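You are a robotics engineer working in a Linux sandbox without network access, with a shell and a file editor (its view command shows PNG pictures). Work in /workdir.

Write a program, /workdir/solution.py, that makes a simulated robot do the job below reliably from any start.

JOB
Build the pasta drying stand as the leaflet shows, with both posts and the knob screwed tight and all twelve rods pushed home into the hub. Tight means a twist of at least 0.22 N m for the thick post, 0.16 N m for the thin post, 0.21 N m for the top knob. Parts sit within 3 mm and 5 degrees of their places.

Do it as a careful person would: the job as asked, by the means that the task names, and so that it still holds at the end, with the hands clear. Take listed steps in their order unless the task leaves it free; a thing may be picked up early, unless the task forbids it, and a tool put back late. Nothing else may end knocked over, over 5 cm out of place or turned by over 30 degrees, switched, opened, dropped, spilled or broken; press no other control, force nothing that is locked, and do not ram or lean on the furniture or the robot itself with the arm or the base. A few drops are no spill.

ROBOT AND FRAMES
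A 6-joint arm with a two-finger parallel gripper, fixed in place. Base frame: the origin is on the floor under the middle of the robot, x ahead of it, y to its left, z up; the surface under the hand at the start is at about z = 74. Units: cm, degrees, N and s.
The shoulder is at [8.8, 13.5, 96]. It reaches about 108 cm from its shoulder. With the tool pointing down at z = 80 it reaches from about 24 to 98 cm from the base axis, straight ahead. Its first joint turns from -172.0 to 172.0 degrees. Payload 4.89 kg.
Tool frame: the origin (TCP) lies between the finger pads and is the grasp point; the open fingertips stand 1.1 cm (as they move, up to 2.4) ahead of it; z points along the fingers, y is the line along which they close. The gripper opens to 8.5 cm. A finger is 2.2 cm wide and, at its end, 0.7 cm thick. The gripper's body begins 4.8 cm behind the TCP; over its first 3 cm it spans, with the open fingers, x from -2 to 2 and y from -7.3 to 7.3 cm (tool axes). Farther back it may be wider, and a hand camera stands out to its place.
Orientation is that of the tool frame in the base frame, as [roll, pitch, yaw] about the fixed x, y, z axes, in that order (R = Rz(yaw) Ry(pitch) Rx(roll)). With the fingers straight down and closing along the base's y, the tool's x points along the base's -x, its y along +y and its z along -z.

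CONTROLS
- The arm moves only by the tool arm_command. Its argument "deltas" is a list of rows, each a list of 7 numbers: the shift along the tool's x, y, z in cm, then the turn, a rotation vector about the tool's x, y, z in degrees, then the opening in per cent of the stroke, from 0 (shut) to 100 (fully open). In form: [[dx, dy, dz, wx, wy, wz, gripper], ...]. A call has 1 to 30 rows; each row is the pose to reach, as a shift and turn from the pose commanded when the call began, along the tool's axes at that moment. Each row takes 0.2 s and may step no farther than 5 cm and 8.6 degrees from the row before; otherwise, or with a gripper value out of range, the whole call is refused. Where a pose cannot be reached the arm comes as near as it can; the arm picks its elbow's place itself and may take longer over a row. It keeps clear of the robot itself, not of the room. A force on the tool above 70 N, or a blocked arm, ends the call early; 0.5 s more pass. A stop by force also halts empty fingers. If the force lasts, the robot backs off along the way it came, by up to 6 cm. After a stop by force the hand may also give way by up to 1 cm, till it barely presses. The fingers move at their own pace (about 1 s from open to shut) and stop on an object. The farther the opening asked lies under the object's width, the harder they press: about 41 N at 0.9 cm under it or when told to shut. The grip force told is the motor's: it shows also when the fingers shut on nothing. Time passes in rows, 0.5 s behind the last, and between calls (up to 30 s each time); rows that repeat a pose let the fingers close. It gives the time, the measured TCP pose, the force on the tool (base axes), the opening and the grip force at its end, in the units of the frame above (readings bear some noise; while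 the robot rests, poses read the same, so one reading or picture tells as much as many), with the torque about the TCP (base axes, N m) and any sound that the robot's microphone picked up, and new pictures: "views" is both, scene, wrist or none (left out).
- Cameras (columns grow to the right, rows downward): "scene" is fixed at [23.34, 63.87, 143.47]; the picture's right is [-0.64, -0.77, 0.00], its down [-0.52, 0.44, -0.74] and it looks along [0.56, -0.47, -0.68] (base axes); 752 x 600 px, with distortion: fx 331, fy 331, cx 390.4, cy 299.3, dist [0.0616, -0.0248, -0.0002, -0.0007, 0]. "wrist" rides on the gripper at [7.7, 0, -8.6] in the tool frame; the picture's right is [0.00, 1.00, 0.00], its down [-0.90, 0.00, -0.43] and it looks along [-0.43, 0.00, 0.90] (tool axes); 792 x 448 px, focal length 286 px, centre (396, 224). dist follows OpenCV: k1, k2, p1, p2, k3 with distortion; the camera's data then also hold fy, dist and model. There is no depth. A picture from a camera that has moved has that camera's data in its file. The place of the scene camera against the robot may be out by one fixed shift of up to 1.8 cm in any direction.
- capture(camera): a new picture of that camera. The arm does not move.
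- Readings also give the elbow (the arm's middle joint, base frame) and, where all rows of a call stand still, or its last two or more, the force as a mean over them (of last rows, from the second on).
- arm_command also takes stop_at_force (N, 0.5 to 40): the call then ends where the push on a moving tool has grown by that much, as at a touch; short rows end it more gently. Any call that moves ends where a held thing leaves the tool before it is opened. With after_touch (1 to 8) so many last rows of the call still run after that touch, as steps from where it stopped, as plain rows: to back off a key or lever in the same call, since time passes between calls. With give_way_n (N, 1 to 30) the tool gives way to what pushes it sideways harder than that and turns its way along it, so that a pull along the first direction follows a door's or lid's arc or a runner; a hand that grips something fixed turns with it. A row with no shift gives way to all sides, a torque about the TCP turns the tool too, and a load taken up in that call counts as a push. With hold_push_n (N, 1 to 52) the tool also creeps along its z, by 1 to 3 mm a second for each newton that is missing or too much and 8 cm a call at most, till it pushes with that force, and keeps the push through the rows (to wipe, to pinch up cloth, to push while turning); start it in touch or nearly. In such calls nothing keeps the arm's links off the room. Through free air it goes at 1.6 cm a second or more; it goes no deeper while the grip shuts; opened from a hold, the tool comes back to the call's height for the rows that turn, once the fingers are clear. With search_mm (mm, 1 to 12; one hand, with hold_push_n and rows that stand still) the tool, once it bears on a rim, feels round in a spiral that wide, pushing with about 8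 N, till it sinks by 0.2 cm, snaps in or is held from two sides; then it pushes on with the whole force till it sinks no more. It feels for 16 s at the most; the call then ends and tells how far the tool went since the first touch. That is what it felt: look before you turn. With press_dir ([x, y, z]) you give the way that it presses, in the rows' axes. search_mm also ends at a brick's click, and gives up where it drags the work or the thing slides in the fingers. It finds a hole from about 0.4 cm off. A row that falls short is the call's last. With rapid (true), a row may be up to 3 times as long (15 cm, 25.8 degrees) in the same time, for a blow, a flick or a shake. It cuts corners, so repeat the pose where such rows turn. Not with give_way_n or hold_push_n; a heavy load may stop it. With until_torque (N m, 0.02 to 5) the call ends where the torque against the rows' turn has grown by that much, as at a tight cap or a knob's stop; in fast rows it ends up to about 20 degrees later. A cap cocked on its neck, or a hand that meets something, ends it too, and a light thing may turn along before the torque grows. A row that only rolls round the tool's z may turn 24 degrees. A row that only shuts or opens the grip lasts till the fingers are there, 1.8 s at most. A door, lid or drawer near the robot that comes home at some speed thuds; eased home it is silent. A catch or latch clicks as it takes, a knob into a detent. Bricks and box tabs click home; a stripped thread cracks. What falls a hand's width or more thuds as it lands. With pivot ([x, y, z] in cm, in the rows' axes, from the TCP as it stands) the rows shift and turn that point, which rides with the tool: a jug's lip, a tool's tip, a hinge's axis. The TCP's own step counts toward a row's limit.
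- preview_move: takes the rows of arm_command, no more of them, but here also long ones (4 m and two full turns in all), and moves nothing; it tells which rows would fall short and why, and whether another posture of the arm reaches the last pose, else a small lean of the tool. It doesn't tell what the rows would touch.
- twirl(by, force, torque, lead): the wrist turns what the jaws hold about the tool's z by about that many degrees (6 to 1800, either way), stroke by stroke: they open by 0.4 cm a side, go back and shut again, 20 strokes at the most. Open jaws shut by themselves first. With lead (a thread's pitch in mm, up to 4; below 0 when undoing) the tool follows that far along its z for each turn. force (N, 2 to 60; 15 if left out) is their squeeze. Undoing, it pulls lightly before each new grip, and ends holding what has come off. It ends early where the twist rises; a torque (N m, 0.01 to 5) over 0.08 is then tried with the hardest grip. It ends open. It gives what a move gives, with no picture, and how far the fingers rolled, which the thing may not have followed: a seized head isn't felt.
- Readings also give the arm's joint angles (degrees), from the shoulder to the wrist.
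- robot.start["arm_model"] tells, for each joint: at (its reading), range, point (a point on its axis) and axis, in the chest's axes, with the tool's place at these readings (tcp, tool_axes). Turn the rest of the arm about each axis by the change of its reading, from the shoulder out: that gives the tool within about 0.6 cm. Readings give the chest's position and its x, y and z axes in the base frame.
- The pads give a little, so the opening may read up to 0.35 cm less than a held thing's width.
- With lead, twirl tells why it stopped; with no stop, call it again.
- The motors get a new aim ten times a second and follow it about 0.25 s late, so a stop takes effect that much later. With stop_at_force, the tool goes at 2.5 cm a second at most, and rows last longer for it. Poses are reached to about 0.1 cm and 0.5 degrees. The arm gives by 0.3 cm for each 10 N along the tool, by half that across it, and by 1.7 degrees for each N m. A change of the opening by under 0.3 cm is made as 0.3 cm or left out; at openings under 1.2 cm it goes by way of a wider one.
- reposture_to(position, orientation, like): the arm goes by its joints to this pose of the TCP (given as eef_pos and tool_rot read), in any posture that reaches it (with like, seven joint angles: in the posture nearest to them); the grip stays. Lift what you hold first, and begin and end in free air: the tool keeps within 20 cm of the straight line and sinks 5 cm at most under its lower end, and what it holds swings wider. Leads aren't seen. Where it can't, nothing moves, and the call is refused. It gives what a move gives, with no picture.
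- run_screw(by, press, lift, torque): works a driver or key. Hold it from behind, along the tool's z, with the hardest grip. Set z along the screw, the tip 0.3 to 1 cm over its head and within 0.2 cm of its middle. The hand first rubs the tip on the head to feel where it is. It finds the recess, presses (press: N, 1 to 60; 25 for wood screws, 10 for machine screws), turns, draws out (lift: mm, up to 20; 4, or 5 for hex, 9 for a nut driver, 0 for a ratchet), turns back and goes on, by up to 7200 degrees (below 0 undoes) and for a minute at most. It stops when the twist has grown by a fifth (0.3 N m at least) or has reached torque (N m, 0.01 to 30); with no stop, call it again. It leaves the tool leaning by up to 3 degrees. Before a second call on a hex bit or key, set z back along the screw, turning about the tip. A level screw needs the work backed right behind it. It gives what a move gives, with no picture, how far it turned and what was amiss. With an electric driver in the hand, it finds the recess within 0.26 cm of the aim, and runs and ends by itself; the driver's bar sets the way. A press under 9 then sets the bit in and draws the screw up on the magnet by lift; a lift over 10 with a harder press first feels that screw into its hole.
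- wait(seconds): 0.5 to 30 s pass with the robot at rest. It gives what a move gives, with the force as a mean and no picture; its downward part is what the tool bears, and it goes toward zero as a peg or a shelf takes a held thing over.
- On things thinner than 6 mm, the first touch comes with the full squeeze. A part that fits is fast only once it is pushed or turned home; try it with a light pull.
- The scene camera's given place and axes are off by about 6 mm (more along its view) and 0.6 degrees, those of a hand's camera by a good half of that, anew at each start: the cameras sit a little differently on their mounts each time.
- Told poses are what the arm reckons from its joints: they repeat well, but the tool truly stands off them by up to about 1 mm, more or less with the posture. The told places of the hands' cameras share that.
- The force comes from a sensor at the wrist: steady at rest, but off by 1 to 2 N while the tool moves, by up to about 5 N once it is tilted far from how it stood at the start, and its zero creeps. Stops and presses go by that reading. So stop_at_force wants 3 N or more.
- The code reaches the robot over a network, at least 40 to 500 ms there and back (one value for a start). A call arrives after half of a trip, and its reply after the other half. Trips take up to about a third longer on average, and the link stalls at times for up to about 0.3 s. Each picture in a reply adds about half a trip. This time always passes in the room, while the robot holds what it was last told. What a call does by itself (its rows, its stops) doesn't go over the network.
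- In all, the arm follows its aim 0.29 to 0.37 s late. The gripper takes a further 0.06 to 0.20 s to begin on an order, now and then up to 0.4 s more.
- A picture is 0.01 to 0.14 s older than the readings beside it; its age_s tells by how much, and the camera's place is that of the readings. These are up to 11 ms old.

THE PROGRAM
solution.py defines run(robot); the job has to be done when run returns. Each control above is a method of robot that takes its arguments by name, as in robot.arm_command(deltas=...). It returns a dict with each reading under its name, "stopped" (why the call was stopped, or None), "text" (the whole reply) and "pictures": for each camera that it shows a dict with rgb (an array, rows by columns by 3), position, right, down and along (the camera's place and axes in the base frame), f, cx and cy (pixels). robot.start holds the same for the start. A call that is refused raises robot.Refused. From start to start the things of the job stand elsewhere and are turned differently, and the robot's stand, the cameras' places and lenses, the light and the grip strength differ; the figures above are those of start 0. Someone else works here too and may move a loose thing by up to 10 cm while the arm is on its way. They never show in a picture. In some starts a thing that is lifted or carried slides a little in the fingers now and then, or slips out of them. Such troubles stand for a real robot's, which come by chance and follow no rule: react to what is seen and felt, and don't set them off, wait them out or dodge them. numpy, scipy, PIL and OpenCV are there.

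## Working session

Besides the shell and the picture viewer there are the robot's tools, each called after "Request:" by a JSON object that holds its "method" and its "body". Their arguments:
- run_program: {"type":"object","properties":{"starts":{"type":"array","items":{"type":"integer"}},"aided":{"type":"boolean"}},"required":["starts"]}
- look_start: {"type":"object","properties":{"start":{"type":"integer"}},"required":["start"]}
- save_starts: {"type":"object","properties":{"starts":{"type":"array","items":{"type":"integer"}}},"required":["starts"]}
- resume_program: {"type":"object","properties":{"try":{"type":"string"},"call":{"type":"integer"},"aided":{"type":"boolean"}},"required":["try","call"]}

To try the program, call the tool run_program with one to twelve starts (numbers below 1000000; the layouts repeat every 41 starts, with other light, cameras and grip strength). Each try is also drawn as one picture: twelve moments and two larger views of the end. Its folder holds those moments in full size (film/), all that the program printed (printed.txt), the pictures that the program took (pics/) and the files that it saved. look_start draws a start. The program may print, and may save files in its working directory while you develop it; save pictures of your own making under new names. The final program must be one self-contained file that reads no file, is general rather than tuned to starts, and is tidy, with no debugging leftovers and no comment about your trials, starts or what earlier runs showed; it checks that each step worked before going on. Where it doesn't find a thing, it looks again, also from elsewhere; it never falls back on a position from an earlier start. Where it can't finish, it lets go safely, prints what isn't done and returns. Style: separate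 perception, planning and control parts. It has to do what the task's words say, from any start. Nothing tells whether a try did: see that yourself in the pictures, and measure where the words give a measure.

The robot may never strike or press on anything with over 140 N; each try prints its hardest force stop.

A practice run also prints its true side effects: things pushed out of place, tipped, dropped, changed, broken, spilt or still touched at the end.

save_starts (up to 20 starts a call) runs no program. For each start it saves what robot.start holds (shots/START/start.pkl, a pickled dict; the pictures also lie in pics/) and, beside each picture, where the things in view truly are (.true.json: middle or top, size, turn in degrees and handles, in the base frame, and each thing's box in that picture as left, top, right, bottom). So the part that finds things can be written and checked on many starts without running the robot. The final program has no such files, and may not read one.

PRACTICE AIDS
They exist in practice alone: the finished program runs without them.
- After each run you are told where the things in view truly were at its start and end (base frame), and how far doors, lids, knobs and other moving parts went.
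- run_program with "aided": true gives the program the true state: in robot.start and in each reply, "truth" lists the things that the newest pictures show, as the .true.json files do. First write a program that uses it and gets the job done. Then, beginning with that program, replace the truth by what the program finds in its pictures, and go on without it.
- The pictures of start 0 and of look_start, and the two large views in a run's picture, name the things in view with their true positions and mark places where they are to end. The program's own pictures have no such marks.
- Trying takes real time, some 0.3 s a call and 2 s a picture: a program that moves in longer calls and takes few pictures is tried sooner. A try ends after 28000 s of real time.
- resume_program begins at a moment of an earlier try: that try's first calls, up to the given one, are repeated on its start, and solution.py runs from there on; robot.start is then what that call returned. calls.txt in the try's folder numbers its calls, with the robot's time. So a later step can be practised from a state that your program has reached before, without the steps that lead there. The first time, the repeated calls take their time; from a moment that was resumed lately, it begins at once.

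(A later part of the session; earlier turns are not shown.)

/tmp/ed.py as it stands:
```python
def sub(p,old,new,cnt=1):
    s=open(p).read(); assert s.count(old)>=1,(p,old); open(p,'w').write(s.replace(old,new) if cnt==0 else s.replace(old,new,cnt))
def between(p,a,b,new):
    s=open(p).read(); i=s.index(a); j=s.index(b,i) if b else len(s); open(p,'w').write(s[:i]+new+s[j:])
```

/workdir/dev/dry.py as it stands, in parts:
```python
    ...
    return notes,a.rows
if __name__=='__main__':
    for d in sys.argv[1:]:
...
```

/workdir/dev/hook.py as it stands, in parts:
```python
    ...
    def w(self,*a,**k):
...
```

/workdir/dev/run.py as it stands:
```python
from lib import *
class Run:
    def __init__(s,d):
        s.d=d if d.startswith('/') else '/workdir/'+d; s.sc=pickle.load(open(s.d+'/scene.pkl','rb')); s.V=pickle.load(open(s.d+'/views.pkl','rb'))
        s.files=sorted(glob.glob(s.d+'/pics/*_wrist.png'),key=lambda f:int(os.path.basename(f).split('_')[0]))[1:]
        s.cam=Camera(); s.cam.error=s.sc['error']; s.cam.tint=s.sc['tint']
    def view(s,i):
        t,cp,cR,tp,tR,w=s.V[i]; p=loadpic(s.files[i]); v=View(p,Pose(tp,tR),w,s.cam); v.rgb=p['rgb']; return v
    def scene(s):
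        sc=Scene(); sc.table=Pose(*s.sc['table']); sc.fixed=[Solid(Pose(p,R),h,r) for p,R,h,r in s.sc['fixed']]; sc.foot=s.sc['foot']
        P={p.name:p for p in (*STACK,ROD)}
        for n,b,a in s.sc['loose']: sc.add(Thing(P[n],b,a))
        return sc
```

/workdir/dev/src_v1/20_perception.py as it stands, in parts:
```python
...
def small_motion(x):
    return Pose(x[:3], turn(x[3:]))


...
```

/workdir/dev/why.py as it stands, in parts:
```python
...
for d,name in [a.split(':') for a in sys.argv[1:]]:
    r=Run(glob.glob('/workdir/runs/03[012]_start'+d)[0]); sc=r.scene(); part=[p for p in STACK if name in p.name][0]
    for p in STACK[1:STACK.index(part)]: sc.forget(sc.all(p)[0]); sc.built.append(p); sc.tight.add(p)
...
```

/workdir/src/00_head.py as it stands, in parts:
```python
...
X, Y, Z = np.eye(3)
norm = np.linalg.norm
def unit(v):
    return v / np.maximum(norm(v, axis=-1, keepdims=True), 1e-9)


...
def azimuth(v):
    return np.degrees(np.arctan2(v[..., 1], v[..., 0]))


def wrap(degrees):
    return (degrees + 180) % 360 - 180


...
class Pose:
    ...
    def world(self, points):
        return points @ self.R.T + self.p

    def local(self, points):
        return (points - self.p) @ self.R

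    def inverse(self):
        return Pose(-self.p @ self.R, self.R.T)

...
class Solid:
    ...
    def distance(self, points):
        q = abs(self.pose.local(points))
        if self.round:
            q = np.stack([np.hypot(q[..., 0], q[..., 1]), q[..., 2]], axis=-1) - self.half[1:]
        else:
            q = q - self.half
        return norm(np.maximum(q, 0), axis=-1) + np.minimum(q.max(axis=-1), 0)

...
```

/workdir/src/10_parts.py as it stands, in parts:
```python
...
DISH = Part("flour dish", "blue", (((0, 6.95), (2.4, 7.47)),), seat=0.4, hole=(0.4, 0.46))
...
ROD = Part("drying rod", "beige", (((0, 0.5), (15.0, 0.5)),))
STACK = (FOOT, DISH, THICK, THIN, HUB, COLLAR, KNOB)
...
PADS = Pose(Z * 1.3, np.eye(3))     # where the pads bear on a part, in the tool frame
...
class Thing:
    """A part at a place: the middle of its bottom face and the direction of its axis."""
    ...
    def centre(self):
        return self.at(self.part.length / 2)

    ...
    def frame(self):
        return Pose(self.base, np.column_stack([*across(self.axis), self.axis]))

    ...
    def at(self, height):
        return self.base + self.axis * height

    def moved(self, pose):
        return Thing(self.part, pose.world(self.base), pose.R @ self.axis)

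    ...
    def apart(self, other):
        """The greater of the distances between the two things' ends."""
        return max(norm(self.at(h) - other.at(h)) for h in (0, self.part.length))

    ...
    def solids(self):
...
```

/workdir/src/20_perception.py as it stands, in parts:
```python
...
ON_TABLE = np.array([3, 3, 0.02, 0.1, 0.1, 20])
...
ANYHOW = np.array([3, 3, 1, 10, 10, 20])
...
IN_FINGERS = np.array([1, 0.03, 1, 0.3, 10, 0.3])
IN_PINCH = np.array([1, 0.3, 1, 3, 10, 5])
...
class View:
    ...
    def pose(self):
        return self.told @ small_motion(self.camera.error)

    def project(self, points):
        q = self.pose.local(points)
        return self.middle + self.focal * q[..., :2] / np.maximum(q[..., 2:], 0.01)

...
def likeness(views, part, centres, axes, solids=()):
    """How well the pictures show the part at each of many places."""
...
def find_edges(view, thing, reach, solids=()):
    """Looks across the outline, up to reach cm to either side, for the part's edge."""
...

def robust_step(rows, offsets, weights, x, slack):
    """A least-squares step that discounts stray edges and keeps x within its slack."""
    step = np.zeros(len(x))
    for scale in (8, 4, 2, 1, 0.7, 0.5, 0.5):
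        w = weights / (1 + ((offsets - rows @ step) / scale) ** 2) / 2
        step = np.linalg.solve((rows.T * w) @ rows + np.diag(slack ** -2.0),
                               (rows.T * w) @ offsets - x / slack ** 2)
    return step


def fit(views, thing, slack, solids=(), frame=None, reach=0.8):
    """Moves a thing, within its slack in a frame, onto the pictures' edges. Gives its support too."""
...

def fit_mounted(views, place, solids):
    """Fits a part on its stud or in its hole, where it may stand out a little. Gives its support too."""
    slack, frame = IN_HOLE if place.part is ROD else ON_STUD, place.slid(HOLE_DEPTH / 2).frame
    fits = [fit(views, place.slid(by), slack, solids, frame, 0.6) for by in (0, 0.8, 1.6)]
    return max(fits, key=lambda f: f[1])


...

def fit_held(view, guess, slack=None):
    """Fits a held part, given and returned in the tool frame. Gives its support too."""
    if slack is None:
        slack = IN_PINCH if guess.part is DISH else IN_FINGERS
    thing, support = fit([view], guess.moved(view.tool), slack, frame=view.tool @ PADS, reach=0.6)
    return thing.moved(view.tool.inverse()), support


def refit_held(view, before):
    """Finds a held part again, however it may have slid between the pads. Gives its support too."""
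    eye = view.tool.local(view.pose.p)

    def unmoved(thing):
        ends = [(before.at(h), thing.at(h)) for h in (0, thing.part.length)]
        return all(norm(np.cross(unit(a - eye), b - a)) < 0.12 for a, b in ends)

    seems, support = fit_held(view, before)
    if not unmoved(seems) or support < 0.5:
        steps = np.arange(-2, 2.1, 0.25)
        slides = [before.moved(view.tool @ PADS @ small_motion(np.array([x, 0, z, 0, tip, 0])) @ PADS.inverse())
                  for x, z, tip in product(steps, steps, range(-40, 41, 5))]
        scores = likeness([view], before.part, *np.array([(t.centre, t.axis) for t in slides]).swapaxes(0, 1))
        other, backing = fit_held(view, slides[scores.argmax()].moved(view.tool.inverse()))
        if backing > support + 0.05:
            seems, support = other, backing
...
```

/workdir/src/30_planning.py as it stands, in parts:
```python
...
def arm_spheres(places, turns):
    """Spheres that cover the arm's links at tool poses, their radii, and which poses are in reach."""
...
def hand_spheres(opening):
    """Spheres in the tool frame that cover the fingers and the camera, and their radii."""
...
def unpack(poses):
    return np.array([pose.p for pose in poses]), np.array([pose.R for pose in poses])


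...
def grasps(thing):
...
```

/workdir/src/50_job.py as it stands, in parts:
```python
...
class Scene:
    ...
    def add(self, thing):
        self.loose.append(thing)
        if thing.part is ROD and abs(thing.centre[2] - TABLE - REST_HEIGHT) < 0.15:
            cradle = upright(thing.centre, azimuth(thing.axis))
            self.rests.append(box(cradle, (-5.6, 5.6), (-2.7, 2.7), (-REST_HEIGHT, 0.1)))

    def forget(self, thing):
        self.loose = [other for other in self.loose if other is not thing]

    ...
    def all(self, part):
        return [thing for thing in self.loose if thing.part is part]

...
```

View /tmp/a.png

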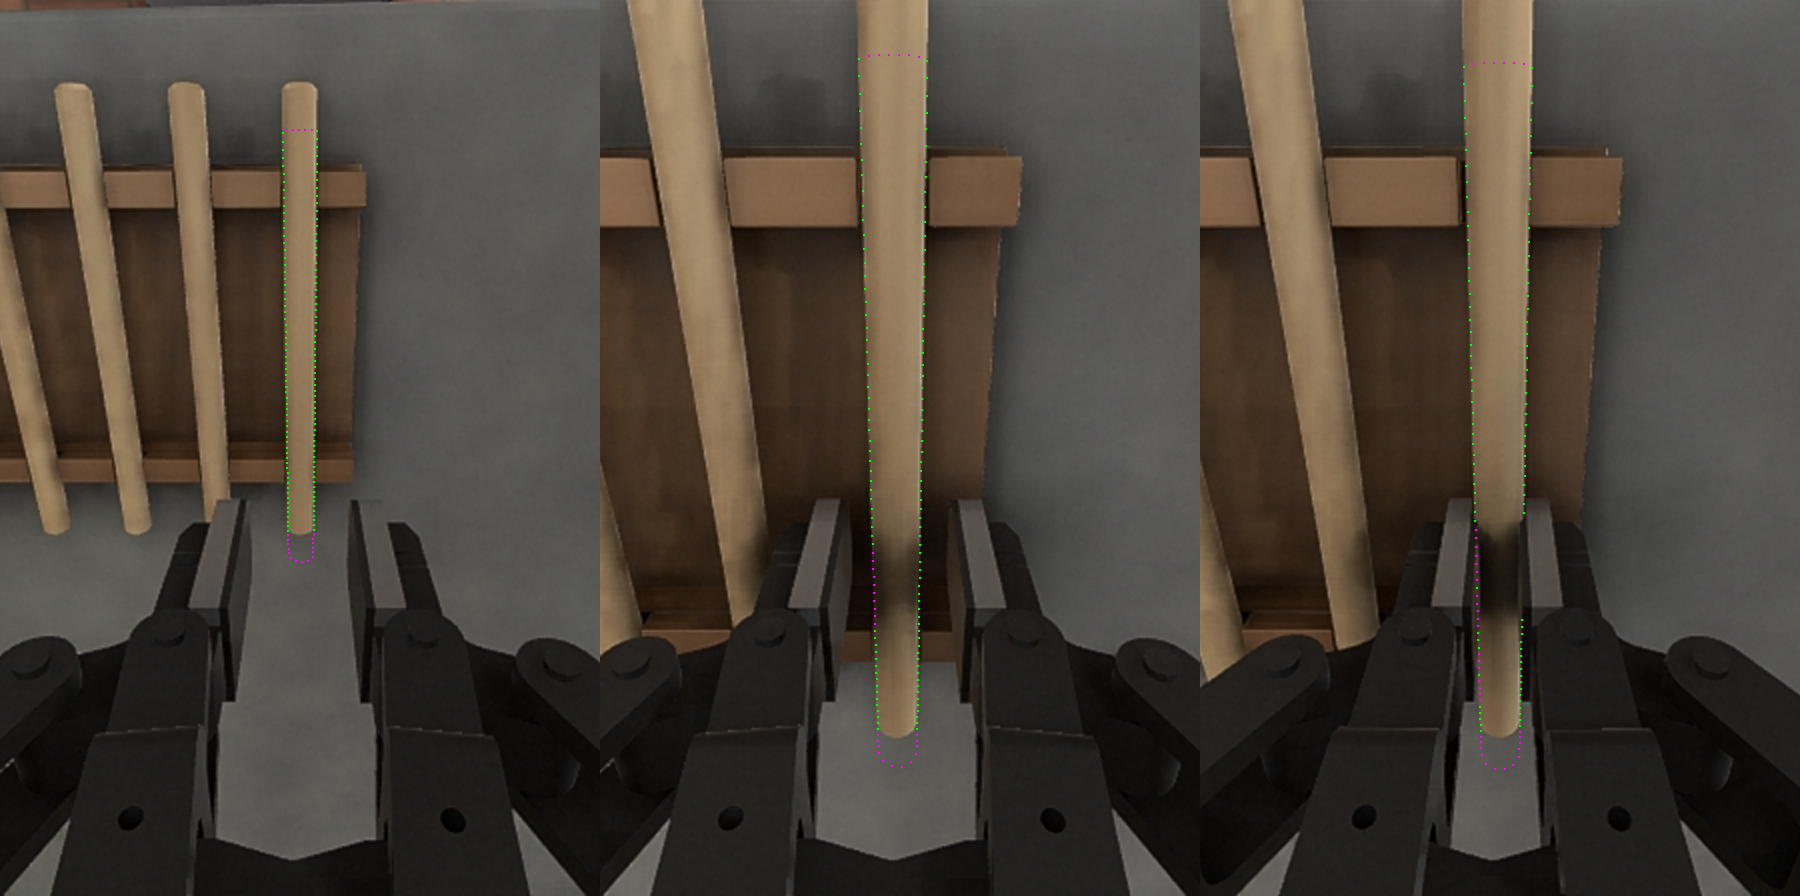

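```bash
cd /workdir/dev && cat > t1.py <<'EOF'
from run import *
import re
for d in ['030_start32','030_start14','030_start21','023_start0','023_start1','023_start5','023_start6','023_start7','023_start8','023_start9','023_start10']:
    r=Run('runs/'+d); L=open(r.d+'/log.txt').read().split('\n'); last=None; out=[]
    E=[l.split() for l in L if l.startswith('  rodend')][-12:]
    cur={}; 
    for i,l in enumerate(L):
        if l.startswith(' look'): last=int(l.split()[1])
        if l.startswith('  fit pick drying'): R=r.V[last][4]; cur={'pb':np.degrees(np.arcsin(R[2,1])),'pl':np.degrees(np.arcsin(R[2,0]))}
        if l.startswith('  hole'):
            R=r.V[last][4]; c=dict(cur); c['b']=np.degrees(np.arcsin(R[2,1])); c['az']=azimuth(r.V[last][3]-r.sc['foot'])
            if abs(c['b'])>3 or abs(c['pb'])>3:
                y=min(E,key=lambda w:abs(wrap(int(w[2])-c['az'])))[6] if E else '?'
                out.append('pick b%.0f l%.0f place b%.0f az %.0f yaw %s'%(c['pb'],c['pl'],c['b'],c['az'],y))
    print(d,out)
EOF
python3 t1.py; grep "rodend\|push az" ../runs/030_start32/log.txt | cut -c1-80
```

```text
030_start32 ['pick b-15 l21 place b-45 az -45 yaw 2.3', 'pick b-0 l-0 place b-45 az -75 yaw 0.6', 'pick b-15 l21 place b45 az -5 yaw 0.3', 'pick b-0 l-0 place b-22 az -102 yaw -0.3', 'pick b-0 l-0 place b45 az 25 yaw 1.3', 'pick b-0 l0 place b23 az 54 yaw 0.5']
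030_start14 ['pick b0 l0 place b22 az -33 yaw -0.4']
030_start21 ['pick b-0 l0 place b23 az -42 yaw -0.5']
023_start0 ['pick b0 l0 place b-30 az -37 yaw ?']
023_start1 ['pick b0 l0 place b20 az -44 yaw ?']
023_start5 ['pick b0 l0 place b-30 az -50 yaw ?']
023_start6 ['pick b-0 l0 place b20 az -51 yaw ?']
023_start7 ['pick b-0 l0 place b-10 az -34 yaw ?']
023_start8 ['pick b15 l-21 place b-0 az 144 yaw ?', 'pick b-0 l-0 place b-30 az -38 yaw ?']
023_start9 ['pick b-0 l0 place b-30 az -47 yaw ?']
023_start10 ['pick b-0 l0 place b-30 az -39 yaw ?']
  push az -39 bank -45 front 1 True [0.06,-0.02,-0.06]
  push az -69 bank -45 front 1 True [0.03,-0.01,0.03]
  push az -9 bank 45 front 1 True [0.01,-0.02,0.06]
  push az -99 bank -22 front 1 True [0.01,-0.01,0.06]
  push az 21 bank 45 front 1 True [-0.01,0.04,0.09]
  push az -129 bank -0 front 1 False [1.84,0.11,0.17]
  push az -129 bank -0 front 1 True [-0.,0.05,-0.05]
  push az 51 bank 23 front 1 True [-0.01,0.01,0.02]
  push az -159 bank -0 front 1 True [-0.03,-0.01,0.09]
  push az 171 bank 0 front 1 True [-0.1,-0.04,0.02]
  push az 141 bank 0 front 1 True [-0.09,-0.01,0.04]
  push az 111 bank -0 front 1 True [-0.1,0.02,-0.01]
  push az 81 bank -0 front 1 True [-0.,-0.08,-0.06]
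  rodend az -9 ex -0.43 yaw 0.3 droop -1.0 sup 0.98
  rodend az 21 ex -0.28 yaw 1.3 droop -1.4 sup 1.00
  rodend az 51 ex -0.27 yaw 0.5 droop -1.1 sup 1.00
  rodend az 81 ex -0.15 yaw 0.3 droop -1.6 sup 0.98
  rodend az 111 ex -0.02 yaw -0.1 droop -1.7 sup 0.97
  rodend az 141 ex 0.00 yaw 0.3 droop 0.3 sup 1.00
  rodend az 171 ex -0.03 yaw -0.8 droop 0.7 sup 1.00
  rodend az -159 ex -0.14 yaw 0.1 droop -2.3 sup 0.98
  rodend az -129 ex -0.29 yaw -0.6 droop -1.4 sup 0.97
  rodend az -99 ex -0.43 yaw -0.3 droop -1.1 sup 0.97
  rodend az -69 ex -0.44 yaw 0.6 droop -1.4 sup 0.98
  rodend az -39 ex -0.33 yaw 2.3 droop 0.5 sup 0.88
```

```bash
cd /workdir/dev && cat > t2.py <<'EOF'
import sys; from run import *
for d,name,yaw,lean in (('39','collar',330,20),('17','knob',300,30),('37','collar',225,30),('33','thick',0,0)):
    r=Run(glob.glob('/workdir/runs/03[012]_start'+d)[0]); sc=r.scene(); part=[p for p in STACK if name in p.name][0]
    print(d,[(t.part.name,t.centre.round(0)) for t in sc.loose if t.part is not ROD])
    for p in STACK[1:STACK.index(part)]: sc.forget(sc.all(p)[0]); sc.built.append(p); sc.tight.add(p)
    t=sc.all(part)[0]; G=grasps(t); g=G[yaw//15*7+(0,10,-10,20,-20,30,40).index(lean)]
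    sp,ra,_=arm_spheres(*unpack([g.pose])); hp,hr=hand_spheres(g.opening); P=np.vstack([sp[0],g.pose.world(hp)]); Rr=np.append(ra,hr)
    for i,s in enumerate(sc.solids(t)):
        dd=s.distance(P)-Rr
        if dd.min()<0.5: print('   solid',i,s.pose.p.round(1),s.half.round(1),'sphere',dd.argmin(),len(ra),P[dd.argmin()].round(1),Rr[dd.argmin()],dd.min().round(2))
EOF
python3 t2.py
```

```text
39 [('flour dish', array([ 88., -28.,  75.])), ('thick post', array([ 52., -58.,  76.])), ('thin post', array([ 62., -72.,  78.])), ('rod hub', array([ 45., -73.,  75.])), ('brass collar', array([ 79., -50.,  74.])), ('top knob', array([110., -25.,  76.]))]
   solid 31 [ 67.2 -42.3  77.4] [7.5 7.5 1.2] sphere 120 29 [ 72.2 -47.9  78.8] 0.6 -0.34
   solid 36 [ 67.2 -42.3  95.3] [4.9 4.9 1.2] sphere 19 29 [ 66.9 -48.4 100.8] 5.0 -0.5
   solid 37 [ 67.2 -42.3  97.1] [2.  2.  0.6] sphere 19 29 [ 66.9 -48.4 100.8] 5.0 0.21
17 [('flour dish', array([85., -7., 75.])), ('thick post', array([ 59., -41.,  76.])), ('thin post', array([ 42., -41.,  78.])), ('rod hub', array([ 55., -53.,  75.])), ('brass collar', array([69., -0., 74.])), ('top knob', array([104., -19.,  76.]))]
   solid 2 [ 84.8 -42.4  86.3] [ 1.5 21.  15. ] sphere 29 29 [ 92.5 -25.5  81.2] 3.9 -1.53
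   solid 35 [ 64.7 -20.8  95.3] [4.9 4.9 1.2] sphere 11 29 [ 65.2 -27.6  98.4] 5.0 -2.27
   solid 36 [ 64.7 -20.8  97.1] [2.  2.  0.6] sphere 10 29 [ 60.9 -25.6  99.6] 5.0 -0.38
   solid 37 [ 64.7 -20.8  98.2] [1.4 1.4 0.5] sphere 10 29 [ 60.9 -25.6  99.6] 5.0 -0.11
37 [('flour dish', array([109., -15.,  75.])), ('thick post', array([ 64., -36.,  76.])), ('thin post', array([ 62., -51.,  78.])), ('rod hub', array([ 61., -71.,  75.])), ('brass collar', array([103., -28.,  74.])), ('top knob', array([ 94., -22.,  76.]))]
   solid 2 [ 87.8 -51.1  86.3] [ 1.5 21.  15. ] sphere 182 29 [ 97.9 -32.9  79.6] 0.6 -0.97
   solid 28 [ 93.8 -21.8  75.7] [1.6 1.6 1.7] sphere 29 29 [ 94.3 -19.4  81. ] 3.9 -0.2
   solid 36 [ 73.  -15.2  95.3] [4.9 4.9 1.2] sphere 11 29 [ 67.7 -23.6  96.2] 5.0 -0.07
33 [('flour dish', array([ 99., -21.,  75.])), ('thick post', array([ 53., -43.,  76.])), ('thin post', array([ 59., -46.,  78.])), ('rod hub', array([ 50., -65.,  75.])), ('brass collar', array([ 76., -10.,  74.])), ('top knob', array([108.,   5.,  76.]))]
   solid 28 [ 59.2 -46.1  78.3] [1.4 1.4 4.2] sphere 234 29 [ 59.7 -44.9  79.5] 0.6 -0.7
```

```bash
cd /workdir && grep -m1 -A32 ">> pick rod hub" runs/030_start17/log.txt | cut -c1-150; echo; grep -m1 -A12 ">> pick flour" runs/030_start21/log.txt | cut -c1-150;  grep -A3 ">> pick flour" runs/030_start21/log.txt | tail -3| cut -c1-150; echo; grep -m1 -A30 ">> pick thick" runs/030_start16/log.txt | cut -c1-190; grep -B4 -A3 "slid 0.[3-9]" runs/030_start32/log.txt | cut -c1-150
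```

```text
>> pick rod hub
 c131 t339 go/travel 12 [55.12,-53.57,87.77] e [0.15,-0.13,-0.] q7 -13 F [-0.5,0.5,0.2] Tz -0.02 w 5.52 0.2  
 look 29
  fit resight rod hub [54.93,-53.41,75.21] d [-0.05,0.03,0.01] ang 0.0 sup 0.91
 c132 t341 pick/travel 2 [55.05,-53.37,85.83] e [0.12,0.04,0.05] q7 -13 F [-0.7,0.1,0.7] Tz -0.01 w 5.52 0.1  
 c133 t345 pick/feel 17 [55.03,-53.48,78.82] e [0.1,-0.07,0.04] q7 -13 F [-0.5,0.,0.6] Tz -0.02 w 5.52 0.1  
 look 30
  fit pick rod hub [54.75,-53.56,75.21] d [-0.18,-0.15,0.] ang 0.0 sup 0.05
 c134 t346 pick/travel 3 [54.99,-53.43,87.85] e [0.06,-0.02,0.07] q7 -13 F [-0.3,-0.2,0.1] Tz -0.03 w 5.52 0.0  
>> seek rod hub 
 c135 t348 go/travel 5 [52.53,-50.69,101.55] e [0.05,0.02,0.05] q7 -11 F [-0.6,-0.2,0.1] Tz -0.02 w 5.52 0.0  
 c136 t350 go/grip 2 [52.53,-50.7,101.55] e [0.03,0.,0.03] q7 -11 F [-0.2,-0.3,0.2] Tz -0.03 w 8.53 0.0  
 look 31
 c137 t353 go/travel 12 [51.86,-55.44,101.51] e [0.,-0.01,0.01] q7 -94 F [-0.4,0.8,0.] Tz 0.0 w 8.53 0.1  
 look 32
 c138 t359 go/travel 23 [57.28,-50.5,101.43] e [0.05,0.,-0.07] q7 72 F [-1.,-0.1,0.1] Tz -0.02 w 8.53 0.1  
 look 33
!! pick the rod hub is not between the fingers
!! put_on the rod hub is not between the fingers
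>> recover
 c139 t361 draw_back/travel 4 [57.26,-50.5,106.48] e [0.01,0.,0.] q7 72 F [-0.5,-0.1,-0.4] Tz -0.03 w 8.53 0.1  
>> put_on rod hub
>> pick rod hub
 c140 t364 go/travel 10 [49.04,-56.88,87.8] e [-0.02,-0.06,0.02] q7 -4 F [-0.2,0.2,0.4] Tz -0.01 w 5.52 0.0  
 look 34
  fit resight rod hub [49.06,-56.78,75.22] d [0.,0.04,0.01] ang 0.0 sup 0.91
 c141 t365 pick/travel 2 [49.08,-56.76,85.79] e [0.02,0.01,-0.] q7 -4 F [-0.2,0.,0.4] Tz 0.0 w 5.52 0.0  
 c142 t369 pick/feel 16 [49.09,-56.82,78.82] e [0.03,-0.04,0.03] q7 -4 F [-0.3,0.5,0.1] Tz 0.0 w 5.52 0.0  
 look 35
  fit pick rod hub [49.05,-56.75,75.24] d [-0.02,0.02,0.02] ang 0.0 sup 0.81
 c143 t371 pick/grip 2 [49.09,-56.84,78.86] e [0.03,-0.06,0.07] q7 -4 F [-0.4,0.2,3.7] Tz -0.03 w 3.88 40.5  
 look 36
  fit fit_held rod hub [49.,-56.73,75.26] d [-0.06,0.04,0.04] ang 0.1 sup 0.76

>> pick flour dish
 c13 t79 go/travel 9 [72.77,-22.77,85.91] e [0.03,0.02,-0.02] q7 11 F [0.4,0.1,0.] Tz 0.02 w 2.16 0.1  
 look 11
  fit resight flour dish [79.38,-16.12,75.23] d [-0.02,0.02,0.01] ang 0.0 sup 0.91
 c14 t81 pick/travel 2 [73.09,-22.43,84.01] e [0.07,0.03,0.02] q7 11 F [0.9,-0.3,0.3] Tz 0.03 w 2.16 0.1  
 c15 t84 pick/feel 17 [73.83,-21.7,79.08] e [0.,0.,0.] q7 12 F [0.2,-0.3,1.2] Tz 0.01 w 2.16 0.1 stopped in row 13: the force on the tool changed 
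 look 12
  fit pick flour dish [79.52,-16.08,75.23] d [0.15,0.04,-0.] ang 0.0 sup 0.02
 c16 t86 pick/travel 3 [72.67,-22.79,85.93] e [-0.04,-0.02,-0.01] q7 11 F [0.1,-0.6,-0.9] Tz 0.02 w 2.16 0.0  
>> seek flour dish 
 c17 t88 go/travel 6 [75.69,-15.25,101.53] e [-0.09,0.1,0.03] q7 -11 F [0.,-0.2,-0.5] Tz 0.0 w 2.16 0.1  
 c18 t90 go/grip 2 [75.69,-15.27,101.52] e [-0.06,0.04,0.01] q7 -11 F [0.1,0.,-0.4] Tz -0.01 w 8.51 0.0  
 look 13
 c22 t106 go/travel 10 [78.58,-6.96,85.94] e [0.03,-0.,-0.02] q7 18 F [-0.1,-0.7,0.3] Tz 0.0 w 2.16 0.1  
 look 16
  fit resight flour dish [73.85,-15.08,75.24] d [-0.,0.01,0.01] ang 0.0 sup 0.93

>> pick thick post
 c27 t109 go/travel 17 [47.55,-20.44,83.07] e [-0.04,-0.02,0.03] q7 -138 F [1.,-0.8,-2.] Tz -0.1 w 5.44 0.0  
 look 17
  fit resight thick post [49.45,-29.39,75.79] d [-0.02,0.07,-0.01] ang 0.0 sup 0.92
 c28 t111 pick/travel 2 [47.82,-21.77,81.58] e [-0.04,-0.03,-0.04] q7 -139 F [0.9,-0.4,-1.9] Tz -0.1 w 5.44 0.0  
 c29 t114 pick/feel 16 [48.8,-26.6,76.71] e [-0.07,-0.02,0.04] q7 -145 F [0.8,-0.3,-1.5] Tz -0.09 w 5.44 0.1  
 look 18
  fit pick thick post [49.44,-29.4,75.77] d [-0.01,-0.01,-0.02] ang 0.2 sup 0.91
 c30 t116 pick/grip 2 [48.8,-26.59,76.72] e [-0.07,-0.01,0.05] q7 -145 F [1.1,-0.5,-1.5] Tz -0.08 w 3.6 32.0  
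 look 19
  fit fit_held thick post [49.37,-29.42,75.76] d [-0.08,-0.04,-0.03] ang 1.0 sup 0.86
  fit pick thick post [49.35,-29.43,75.76] d [-0.09,-0.04,-0.01] ang 0.4 sup 0.89
 c31 t118 pick/travel 3 [48.78,-26.63,79.19] e [-0.09,-0.05,0.02] q7 -145 F [0.7,-0.7,-2.6] Tz -0.07 w 3.6 32.1  
 c32 t120 go/travel 23 [54.1,-28.39,84.11] e [0.,0.,0.] q7 -110 F [1.1,1.,-0.5] Tz -0.13 w 0.0 23.5 stopped in row 9: the held thing left the tool;  
!! put_on a move was stopped: stopped in row 9: the held thing left the tool; the commanded pose is now the measured one
>> recover
 c33 t122 let_go/grip 2 [54.09,-28.4,84.12] e [-0.01,-0.01,0.01] q7 -110 F [0.9,0.9,-1.5] Tz -0.12 w 5.4 0.0  
 c34 t124 draw_back/travel 4 [51.92,-26.8,88.36] e [0.02,-0.,0.05] q7 -110 F [1.7,0.4,-1.4] Tz -0.1 w 5.4 0.1  
>> seek thick post 
 c35 t128 go/travel 15 [50.92,-26.56,101.47] e [0.01,-0.05,-0.03] q7 -15 F [0.4,0.1,-0.3] Tz -0.01 w 5.4 0.0  
 c36 t129 go/grip 2 [50.92,-26.57,101.47] e [0.,-0.04,-0.02] q7 -15 F [0.1,-0.2,-0.1] Tz -0.02 w 8.52 0.0  
 look 20
 c37 t132 go/travel 12 [51.74,-31.23,101.49] e [0.05,-0.03,-0.01] q7 -98 F [-0.3,0.4,0.5] Tz -0.04 w 8.52 0.1  
 look 21
 c38 t138 go/travel 23 [55.41,-24.94,101.53] e [0.01,-0.01,0.03] q7 70 F [-0.1,-0.1,-0.1] Tz -0.01 w 8.52 0.2  
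 look 22
>> put_on thick post
>> pick thick post
 c39 t146 go/travel 30 [52.2,-17.17,83.68] e [-0.01,0.11,0.04] q7 -134 F [1.,-0.5,-1.7] Tz -0.1 w 5.4 0.1  
 c40 t147 go/travel 2 [52.08,-16.96,83.06] e [-0.02,0.06,0.02] q7 -141 F [1.1,-0.5,-1.5] Tz -0.1 w 5.4 0.1  
 look 23
 look 44
>> check_load 
  fit fit_held top knob [84.35,-36.59,102.98] d [0.19,-0.04,-0.21] ang 3.6 sup 0.76
  fit fit_held top knob [84.42,-36.6,102.93] d [-1.37,0.23,1.09] ang 8.5 sup 0.78
  load [0.76,0.08,3.12] [-0.55,-0.,-0.83] slid 0.37
  fit stand_in_place flour dish [84.25,-36.5,77.4] d [-0.1,0.02,0.] ang 0.0 sup 1.00
 c165 t440 put_on/travel 2 [83.21,-36.36,103.95] e [-0.05,0.05,-0.07] q7 -25 F [-0.1,-0.7,0.1] Tz 0.01 w 3.23 25.9  
 c166 t442 put_on/feel 6 [83.25,-36.38,103.03] e [0.,0.,0.] q7 -25 F [0.7,-0.3,1.1] Tz -0.04 w 3.23 26.5 stopped in row 6: the force on the tool chang
```

```bash
cd /workdir && cp -r src dev/src_v3 && cat dev/ed.py && PYTHONPATH=dev python3 - <<'EOF'
from ed import *
P='src/20_perception.py'
between(P,'    def support(self):','def find_edges','''    @property
    def met(self):
        """Which points of the outline lie on an edge of the right colour."""
        return (abs(self.offsets) < np.maximum(1.2, 0.09 * norm(self.slopes, axis=1))) & (self.weights > 0.25)

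    def support(self):
        return self.met.sum() / max(len(self.met), 12)

    def agreement(self):
        """The support if each way that the outline faces counts alike, a rod's ends as much as its sides."""
        ways = unit(self.slopes)
        shares = 1 / np.maximum((ways @ ways.T > 0.85).sum(axis=1), 5)
        return shares @ self.met / max(shares.sum(), 1)


''')
EOF
grep -n "def find_edges" -B5 -A3 src/20_perception.py
```

```text
def sub(p,old,new,cnt=1):
    s=open(p).read(); assert s.count(old)>=1,(p,old); open(p,'w').write(s.replace(old,new) if cnt==0 else s.replace(old,new,cnt))
def between(p,a,b,new):
    s=open(p).read(); i=s.index(a); j=s.index(b,i) if b else len(s); open(p,'w').write(s[:i]+new+s[j:])
283-        ways = unit(self.slopes)
284-        shares = 1 / np.maximum((ways @ ways.T > 0.85).sum(axis=1), 5)
285-        return shares @ self.met / max(shares.sum(), 1)
286-
287-
288:def find_edges(view, thing, reach, solids=()):
289-    """Looks across the outline, up to reach cm to either side, for the part's edge."""
290-    points, normals = outline(view, thing)
291-    seen = view.sees(points, solids)
```

```bash
cd /workdir && PYTHONPATH=dev python3 - <<'EOF'
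from ed import *
P='src/20_perception.py'
between(P,'def fit_held(',None,'''def fit_held(view, guess, slack=None):
    """Fits a held part, given and returned in the tool frame."""
    if slack is None:
        slack = IN_PINCH if guess.part is DISH else IN_FINGERS
    return fit([view], guess.moved(view.tool), slack, frame=view.tool @ PADS, reach=0.6)[0].moved(view.tool.inverse())


def refit_held(view, before):
    """Finds a held part again, however it may have slid between the pads; or None."""
    def merit(held):
        return agreement(view, held.moved(view.tool)) + 0.15 * (held is before)

    best = before
    if merit(before) < 1:
        steps = np.arange(-2, 2.1, 0.25)
        slides = [before.moved(view.tool @ PADS @ small_motion(np.array([x, 0, z, 0, tip, 0])) @ PADS.inverse())
                  for x, z, tip in product(steps, steps, range(-40, 41, 5))]
        scores = likeness([view], before.part, *np.array([(t.centre, t.axis) for t in slides]).swapaxes(0, 1))
        likeliest = slides[scores.argmax()].moved(view.tool.inverse())
        best = max((before, fit_held(view, before), fit_held(view, likeliest)), key=merit)
    return best if merit(best) > 0.4 else None


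''')
sub(P,'''    def agreement(self):
        """The support if each way that the outline faces counts alike, a rod's ends as much as its sides."""
        ways = unit(self.slopes)
        shares = 1 / np.maximum((ways @ ways.T > 0.85).sum(axis=1), 5)
        return shares @ self.met / max(shares.sum(), 1)

''','')
sub(P,'def robust_step(','''def agreement(view, thing, solids=()):
    """A thing's support if each way that its outline faces counts alike, a rod's ends as much as its sides."""
    edges = find_edges(view, thing, 0.15, solids)
    ways = unit(edges.slopes)
    shares = 1 / np.maximum((ways @ ways.T > 0.85).sum(axis=1), 5)
    return shares @ edges.met / max(shares.sum(), 1)


def robust_step(''')
sub(P,'def fit_mounted(','''def fit_loose(view, guess, solids):
    """Fits a part that rests on or over the table, if it lies also farther along its axis. Gives its support too."""
    fits = [fit([view], guess.slid(by), ON_TABLE, solids) for by in ((0, 1.2, -1.2) if guess.lying else (0,))]
    return max(fits, key=lambda f: agreement(view, f[0], solids))


def fit_mounted(''')
EOF
cd dev && cat > t3.py <<'EOF'
"""replays refit_held on all recorded loads"""
from run import *
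import re
P={p.name:p for p in (*STACK,ROD)}
def cases(d):
    r=Run(d); last=None; taken=None; L=open(r.d+'/log.txt').read().split('\n')
    for i,l in enumerate(L):
        if l.startswith(' look'): last=int(l.split()[1])
        if l.startswith('  fit resight'): name=' '.join(l.split()[2:4])
        if l.startswith('  fit fit_held') and L[i+1].startswith('  fit pick'): pk=last; fresh=True
        if l.startswith('  load') and fresh:
            w=l.split(); fresh=False
            yield r,P[name],pk,last,Thing(P[name],np.array(eval(w[1])),unit(np.array(eval(w[2])))),float(w[-1])
if __name__=='__main__':
  for d in sys.argv[1:]:
    out=[]
    for r,part,pk,k,held,slid in cases(d):
        v0,v=r.view(pk),r.view(k)
        taken=fit_held(v0,held) if part is DISH else fit([v0],held.moved(v0.tool) if slid<.01 else replace(held.moved(v0.tool)),ON_TABLE if slid<.01 else ANYHOW,reach=.4)[0].moved(v0.tool.inverse())
        n=refit_held(v,taken); a0,a1=agreement(v0,taken.moved(v0.tool)),agreement(v,taken.moved(v.tool))
        out.append('%s %.0f/%.0f%s'%(part.name.split()[-1][:3],100*a0,100*a1,'' if n is taken else ' NONE' if n is None else ' **MOVED %.2f (old %.2f) look %d'%(n.apart(taken),slid,k)))
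    print(d[-7:],'; '.join(out),flush=True)
EOF
(python3 t3.py runs/030_start{12,14,16,17,18,21,32,15} > /tmp/o1 2>&1 & python3 t3.py runs/023_start{0,1,2,5,6,7,8,9,10,20,28} > /tmp/o2 2>&1; wait; cat /tmp/o1 /tmp/o2)
```

```text
start12 dis 95/61 **MOVED 0.24 (old 0.00) look 14; pos 92/93; pos 77/70; hub 83/80; col 83/78 **MOVED 0.33 (old 0.00) look 38; kno 93/60 **MOVED 0.21 (old 0.25) look 44; rod 95/73 **MOVED 0.21 (old 0.00) look 52; rod 91/70 **MOVED 0.13 (old 0.13) look 56; rod 93/79 **MOVED 0.17 (old 0.00) look 60; rod 91/92; rod 79/87; rod 94/94; rod 85/91; rod 93/82; rod 81/81; rod 94/95; rod 91/77 **MOVED 0.13 (old 0.00) look 92; rod 76/79
start14 dis 94/89; pos 98/72; pos 90/89; hub 87/79; col 92/95; kno 82/88; rod 90/76; rod 90/58 **MOVED 0.15 (old 0.15) look 56; rod 92/71 **MOVED 0.12 (old 0.00) look 60; rod 95/86; rod 92/66 **MOVED 0.13 (old 0.00) look 68; rod 87/86; rod 88/73 **MOVED 0.12 (old 0.00) look 76; rod 90/95; rod 88/91; rod 95/86; rod 87/92; rod 95/91
start16 dis 94/93; pos 98/90; pos 85/87; hub 81/80; col 83/67 **MOVED 0.48 (old 0.00) look 44; kno 92/97
start17 dis 97/93; pos 97/94; pos 91/89; hub 76/79; col 100/100
start18 dis 98/96; pos 98/91; pos 90/89; hub 87/87; col 94/92; kno 84/84; rod 93/71 **MOVED 0.12 (old 0.00) look 52; rod 95/86; rod 92/50 **MOVED 0.14 (old 0.14) look 60; rod 92/85; rod 95/91; rod 95/74; rod 92/81; rod 91/89; rod 94/92; rod 91/91; rod 92/91; rod 91/87
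start21 dis 100/94; pos 96/88; pos 90/92; hub 83/81; col 98/92; kno 74/67; rod 96/96; rod 96/86; rod 97/90; rod 97/92; rod 96/88; rod 90/92; rod 96/74; rod 96/89; rod 97/84; rod 96/66 **MOVED 0.13 (old 0.00) look 93; rod 91/84; rod 95/88
start32 dis 97/95; pos 98/85; pos 86/86; hub 86/80; col 98/70 **MOVED 0.19 (old 0.00) look 38; kno 73/67; rod 69/78; rod 95/45 **MOVED 0.20 (old 0.17) look 56; rod 69/41 **MOVED 0.22 (old 0.00) look 60; rod 96/70 **MOVED 0.18 (old 0.16) look 64; rod 95/51 **MOVED 0.16 (old 0.15) look 68; rod 95/66 **MOVED 0.17 (old 0.18) look 72; rod 95/42 **MOVED 0.14 (old 0.16) look 76; rod 85/80; rod 90/93; rod 79/79; rod 95/89; rod 88/65 **MOVED 0.18 (old 0.17) look 96
start15 dis 96/85; pos 97/73 **MOVED 0.13 (old 0.13) look 20; pos 65/62 **MOVED 1.41 (old 0.00) look 26; hub 78/79; col 93/94; kno 85/83; rod 93/29 **MOVED 0.32 (old 0.26) look 52; rod 74/70 **MOVED 0.30 (old 0.00) look 56; rod 93/69 **MOVED 0.15 (old 0.14) look 60; rod 45/46 **MOVED 0.75 (old 0.00) look 64
_start0 dis 95/91; pos 96/88; pos 82/90; hub 76/81; col 90/87; kno 94/90; rod 96/87; rod 95/85; rod 93/88; rod 77/85; rod 95/79; rod 67/92; rod 95/88; rod 96/93; rod 92/91; rod 95/89; rod 95/80; rod 95/93
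_start1 dis 95/96; pos 93/74 **MOVED 0.22 (old 0.00) look 20; pos 86/86; hub 81/79; col 90/79 **MOVED 0.37 (old 0.00) look 38; kno 85/87; rod 80/96; rod 84/90; rod 95/66 **MOVED 0.14 (old 0.14) look 60; rod 95/93; rod 92/90; rod 95/81; rod 95/91; rod 95/94; rod 95/90; rod 91/91; rod 74/96; rod 85/75 **MOVED 0.16 (old 0.00) look 96
_start2 dis 93/91; pos 95/87
_start5 dis 95/93; pos 97/88; pos 87/84; hub 86/89; col 91/92; kno 83/70 **MOVED 0.48 (old 0.00) look 49; rod 88/91; rod 95/97; rod 94/96; rod 89/88; rod 95/95; rod 93/96; rod 95/95; rod 91/91; rod 95/93; rod 96/93; rod 95/95; rod 95/69 **MOVED 0.13 (old 0.00) look 104
_start6 dis 94/93; pos 94/94; pos 90/38 **MOVED 0.40 (old 0.54) look 26; hub 79/73; col 98/100; kno 95/32 **MOVED 0.31 (old 0.31) look 44; rod 95/93; rod 95/93; rod 95/94; rod 95/95; rod 95/95; rod 95/95; rod 90/95; rod 95/81; rod 91/95; rod 85/95; rod 95/80 **MOVED 0.16 (old 0.00) look 92; rod 79/71 **MOVED 0.12 (old 0.00) look 99
_start7 dis 99/96; pos 95/85; pos 70/70; hub 90/80; col 99/100; kno 86/74; rod 96/91; rod 94/89; rod 92/82; rod 90/85; rod 77/78 **MOVED 0.11 (old 0.00) look 68; rod 95/82; rod 82/77 **MOVED 0.14 (old 0.00) look 76; rod 72/71 **MOVED 0.13 (old 0.00) look 80; rod 90/93; rod 81/87; rod 91/78; rod 76/84
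_start8 dis 93/90; pos 93/76; pos 87/73; hub 76/81; col 78/94; kno 70/77; rod 70/90; rod 63/73 **MOVED 0.21 (old 0.00) look 57; rod 95/91; rod 73/81; rod 95/90; rod 72/74 **MOVED 0.11 (old 0.00) look 79; rod 92/91; rod 95/89; rod 70/91; rod 99/93; rod 95/90; rod 91/90
_start9 dis 94/92; pos 97/90; pos 91/90; hub 87/80; col 94/99; kno 89/90; rod 91/82; rod 93/87; rod 92/91; rod 95/91; rod 95/48 **MOVED 0.13 (old 0.00) look 68; rod 94/92; rod 91/92; rod 95/93; rod 95/94; rod 95/93; rod 95/93; rod 96/89
start10 dis 97/95; pos 97/67; pos 90/88; hub 85/81; col 100/100; kno 81/72; rod 90/52 **MOVED 0.17 (old 0.00) look 52; rod 90/31 **MOVED 0.22 (old 0.23) look 56; rod 91/45 **MOVED 0.15 (old 0.22) look 60; rod 88/77; rod 95/91; rod 83/85; rod 95/93; rod 94/93; rod 95/89; rod 91/91; rod 91/87; rod 92/76 **MOVED 0.11 (old 0.00) look 99
start20 dis 96/96; pos 72/55 **MOVED 0.34 (old 3.23) look 19
start28 dis 99/97; pos 93/85; pos 90/89; hub 86/80; col 60/96; kno 77/67
```

```bash
cd /workdir && PYTHONPATH=dev python3 - <<'EOF'
from ed import *
P='src/20_perception.py'
between(P,'def refit_held(',None,'''def held_agreement(view, held):
    return agreement(view, held.moved(view.tool))


def refit_held(view, before):
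    """Finds a held part again, however it may have slid between the pads; or None."""
    steps = np.arange(-2, 2.1, 0.25)
    slides = [before.moved(view.tool @ PADS @ small_motion(np.array([x, 0, z, 0, tip, 0])) @ PADS.inverse())
              for x, z, tip in product(steps, steps, range(-40, 41, 5))]
    scores = likeness([view], before.part, *np.array([(t.centre, t.axis) for t in slides]).swapaxes(0, 1))
    near, far = fit_held(view, before), fit_held(view, slides[scores.argmax()].moved(view.tool.inverse()))
    seems = far if held_agreement(view, far) > held_agreement(view, near) + 0.15 else near
    if held_agreement(view, seems) < 0.35:
        return None
    eye, ends = view.tool.local(view.pose.p), [(before.at(h), seems.at(h)) for h in (0, seems.part.length)]
    return seems if any(norm(np.cross(unit(a - eye), b - a)) > 0.12 for a, b in ends) else before


''')
EOF
cd dev && python3 - <<'EOF'
from ed import *
between('t3.py',"        n=refit_held(v,taken)","    print(d[-7:]",'''        a0,a1=held_agreement(v0,taken),held_agreement(v,taken); seemed=fit_held(v0,taken); ap=seemed.apart(taken)
        if ap>0.4: seemed=taken; out.append('%s seemed off %.2f'%(part.name[-4:],ap))
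        if a1>a0-.15: continue
        n=refit_held(v,seemed)
        if n is not seemed: out.append('%s %.0f/%.0f%s'%(part.name.split()[-1][:3],100*a0,100*a1,' NONE' if n is None else ' MOVED %.2f %s (old %.2f) look %d/%d'%(n.apart(seemed),(n.centre-seemed.centre).round(2),slid,pk,k)))
''')
EOF
(python3 t3.py runs/030_start{12,14,16,17,18,21,32,15} > /tmp/o1 2>&1 & python3 t3.py runs/023_start{0,1,2,5,6,7,8,9,10,20,28} > /tmp/o2 2>&1; wait; cat /tmp/o1 /tmp/o2)
```

```text
start12 llar seemed off 0.49; rod 91/70 MOVED 0.13 [-0.07  0.05 -0.  ] (old 0.13) look 55/56
start14 knob seemed off 1.05; rod 90/58 MOVED 0.15 [0.12 0.08 0.02] (old 0.15) look 55/56
start16 llar seemed off 0.47
start17 
start18 rod 92/50 MOVED 0.14 [-0.12  0.07  0.01] (old 0.14) look 59/60
start21 
start32 rod 95/45 MOVED 0.20 [-0.1  -0.02  0.03] (old 0.17) look 55/56;  rod seemed off 0.42; rod 69/41 MOVED 0.22 [-0.04 -0.09  0.15] (old 0.00) look 59/60; rod 96/70 MOVED 0.18 [-0.06 -0.03  0.04] (old 0.16) look 63/64; rod 95/51 MOVED 0.16 [-0.04 -0.1  -0.05] (old 0.15) look 67/68; rod 95/66 MOVED 0.17 [-0.08  0.01 -0.03] (old 0.18) look 71/72; rod 95/42 MOVED 0.14 [-0.03 -0.11 -0.05] (old 0.16) look 75/76; rod 88/65 MOVED 0.19 [0.15 0.   0.07] (old 0.17) look 95/96
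start15 pos 97/73 MOVED 0.13 [0.05 0.08 0.04] (old 0.13) look 19/20; rod 93/29 MOVED 0.25 [-0.04 -0.11 -0.2 ] (old 0.26) look 51/52; rod 93/69 MOVED 0.15 [-0.04 -0.08 -0.07] (old 0.14) look 59/60
_start0 
_start1 llar seemed off 0.42; knob seemed off 0.90; rod 95/66 MOVED 0.14 [-0.13 -0.04 -0.01] (old 0.14) look 59/60
_start2 
_start5 knob seemed off 0.83
_start6 pos 90/38 MOVED 0.42 [-0.05  0.05  0.41] (old 0.54) look 25/26; kno 95/32 MOVED 0.30 [-0.04 -0.02 -0.29] (old 0.31) look 43/44
_start7 
_start8 llar seemed off 0.85
_start9 knob seemed off 0.95
start10 rod 90/31 MOVED 0.22 [-0.09  0.1   0.16] (old 0.23) look 55/56; rod 91/45 MOVED 0.15 [-0.05  0.09  0.03] (old 0.22) look 59/60; rod 92/76 MOVED 0.15 [-0.07  0.07  0.02] (old 0.00) look 98/99
start20 pos 72/55 MOVED 0.16 [-0.07 -0.   -0.06] (old 3.23) look 18/19
start28 
```

```bash
cd /workdir/dev && cat > t1.py <<'EOF'
from run import *
r=Run('runs/023_start6')
ims=[]
for i in (25,26,43,44):
    v=r.view(i); c=v.project(v.tool.world(Z*1.5)); x,y=int(c[0]),int(c[1])
    im=cv2.resize(v.rgb[max(y-120,0):y+130,x-70:x+70,::-1],None,fx=3,fy=3,interpolation=cv2.INTER_CUBIC).copy()
    for k in range(0,750,50): im[k,::4]=(0,255,0)
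    ims.append(im); print(Z@v.tool.R)
cv2.imwrite('/tmp/a.png',np.hstack(ims))
EOF
python3 t1.py; grep -A14 "look 44" ../runs/023_start6/log.txt | cut -c1-170;  grep -A14 "look 26" ../runs/023_start6/log.txt | cut -c1-170
```

```text
[-0.  0. -1.]
[-0. -0. -1.]
[-0.01 -0.   -1.  ]
[-0. -0. -1.]
 look 44
>> check_load 
  fit fit_held top knob [42.92,-19.8,103.73] d [0.09,-0.02,0.27] ang 2.5 sup 1.00
  fit fit_held top knob [43.14,-19.88,103.52] d [-1.08,0.4,1.87] ang 13.5 sup 1.00
  load [0.24,0.13,3.17] [-0.05,-0.,-1.] slid 0.31
  fit check_stand flour dish [43.04,-19.79,77.4] d [-0.05,0.04,0.] ang 0.0 sup 0.95
 c154 t465 put_on/travel 2 [43.14,-20.01,104.14] e [0.01,-0.03,-0.04] q7 -28 F [0.,0.,0.6] Tz 0.02 w 3.24 28.1  ['hardest press of base, trunk or arm so far: 46 N']
 c155 t467 put_on/feel 6 [43.15,-19.94,103.37] e [0.,0.,0.] q7 -28 F [-0.1,0.8,0.7] Tz 0.02 w 3.24 27.8 stopped in row 6: the force on the tool changed  ['hardest press o
 c156 t470 put_on/search 3 [43.12,-19.83,102.62] e [0.,0.,0.] q7 -27 F [-0.4,0.4,0.8] Tz 0.02 w 3.24 27.4 stopped in row 3: it sank and bears again, or is ['the tool went
 c157 t472 put_on/feel 8 [43.12,-19.82,102.62] e [0.,0.,0.] q7 -27 F [-0.1,0.,1.] Tz 0.02 w 3.24 28.4 stopped in row 3: the force on the tool changed  ['hardest press of 
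 c158 t473 release/grip 2 [43.12,-19.82,102.62] e [0.,0.,0.] q7 -27 F [-0.4,0.,0.7] Tz 0.01 w 4.91 0.2  ['hardest press of base, trunk or arm so far: 46 N']
 c159 t475 release/travel 4 [42.95,-19.78,107.64] e [0.05,-0.03,0.03] q7 -28 F [-0.3,-0.3,-0.2] Tz 0.0 w 4.91 0.1  ['hardest press of base, trunk or arm so far: 46 N']
>> screw top knob
 c160 t480 go/travel 19 [43.06,-19.8,105.81] e [-0.03,0.03,0.01] q7 -160 F [0.,0.,0.7] Tz 0.02 w 4.6 0.0  ['hardest press of base, trunk or arm so far: 46 N']
 c161 t482 screw/feel 9 [43.12,-19.87,101.76] e [0.03,-0.04,-0.04] q7 -160 F [-0.2,-0.4,1.1] Tz 0.03 w 4.6 0.0  ['hardest press of base, trunk or arm so far: 46 N']
 look 26
>> check_load 
  fit fit_held thin post [43.17,-19.78,92.37] d [0.13,-0.02,-0.51] ang 0.7 sup 0.90
  fit fit_held thin post [42.97,-19.61,91.9] d [0.15,-0.03,-0.28] ang 4.9 sup 0.66
  load [-0.02,0.11,10.61] [-0.01,-0.,-1.] slid 0.54
  fit check_stand flour dish [43.04,-19.77,77.41] d [-0.05,0.06,0.01] ang 0.0 sup 0.99
 c80 t250 put_on/travel 2 [42.94,-19.79,98.66] e [0.04,0.01,-0.05] q7 -7 F [0.1,-0.3,0.1] Tz 0.01 w 2.77 27.9  
 c81 t252 put_on/feel 6 [42.95,-19.81,97.7] e [0.,0.,0.] q7 -7 F [-0.4,0.1,-0.5] Tz 0.01 w 2.77 27.7 stopped in row 6: the force on the tool changed  
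 c82 t258 put_on/search 3 [42.92,-19.71,96.61] e [0.,0.,0.] q7 -7 F [-0.5,0.1,1.3] Tz 0.03 w 2.77 27.8 stopped in row 3: it sank and bears again, or is ['the tool went si
 c83 t259 put_on/feel 6 [42.92,-19.71,96.61] e [0.,0.,0.] q7 -7 F [-0.6,-0.4,0.8] Tz 0.03 w 2.77 27.7 stopped in row 3: the force on the tool changed  
 c84 t261 release/grip 2 [42.92,-19.71,96.61] e [0.,0.,0.] q7 -7 F [-0.5,-0.1,0.3] Tz 0.02 w 4.49 0.1  
 c85 t262 release/travel 4 [42.82,-19.57,101.61] e [-0.01,0.05,0.] q7 -7 F [-0.5,-0.3,-0.1] Tz 0.01 w 4.49 0.2  
>> screw thin post
 c86 t269 go/travel 28 [43.09,-19.77,103.16] e [-0.,0.06,-0.04] q7 -160 F [-0.4,0.3,1.] Tz 0.02 w 4.17 0.0  
 c87 t273 screw/feel 14 [43.11,-19.81,96.21] e [0.02,0.02,0.01] q7 -160 F [-0.4,0.1,0.8] Tz 0.03 w 4.17 0.0  
```

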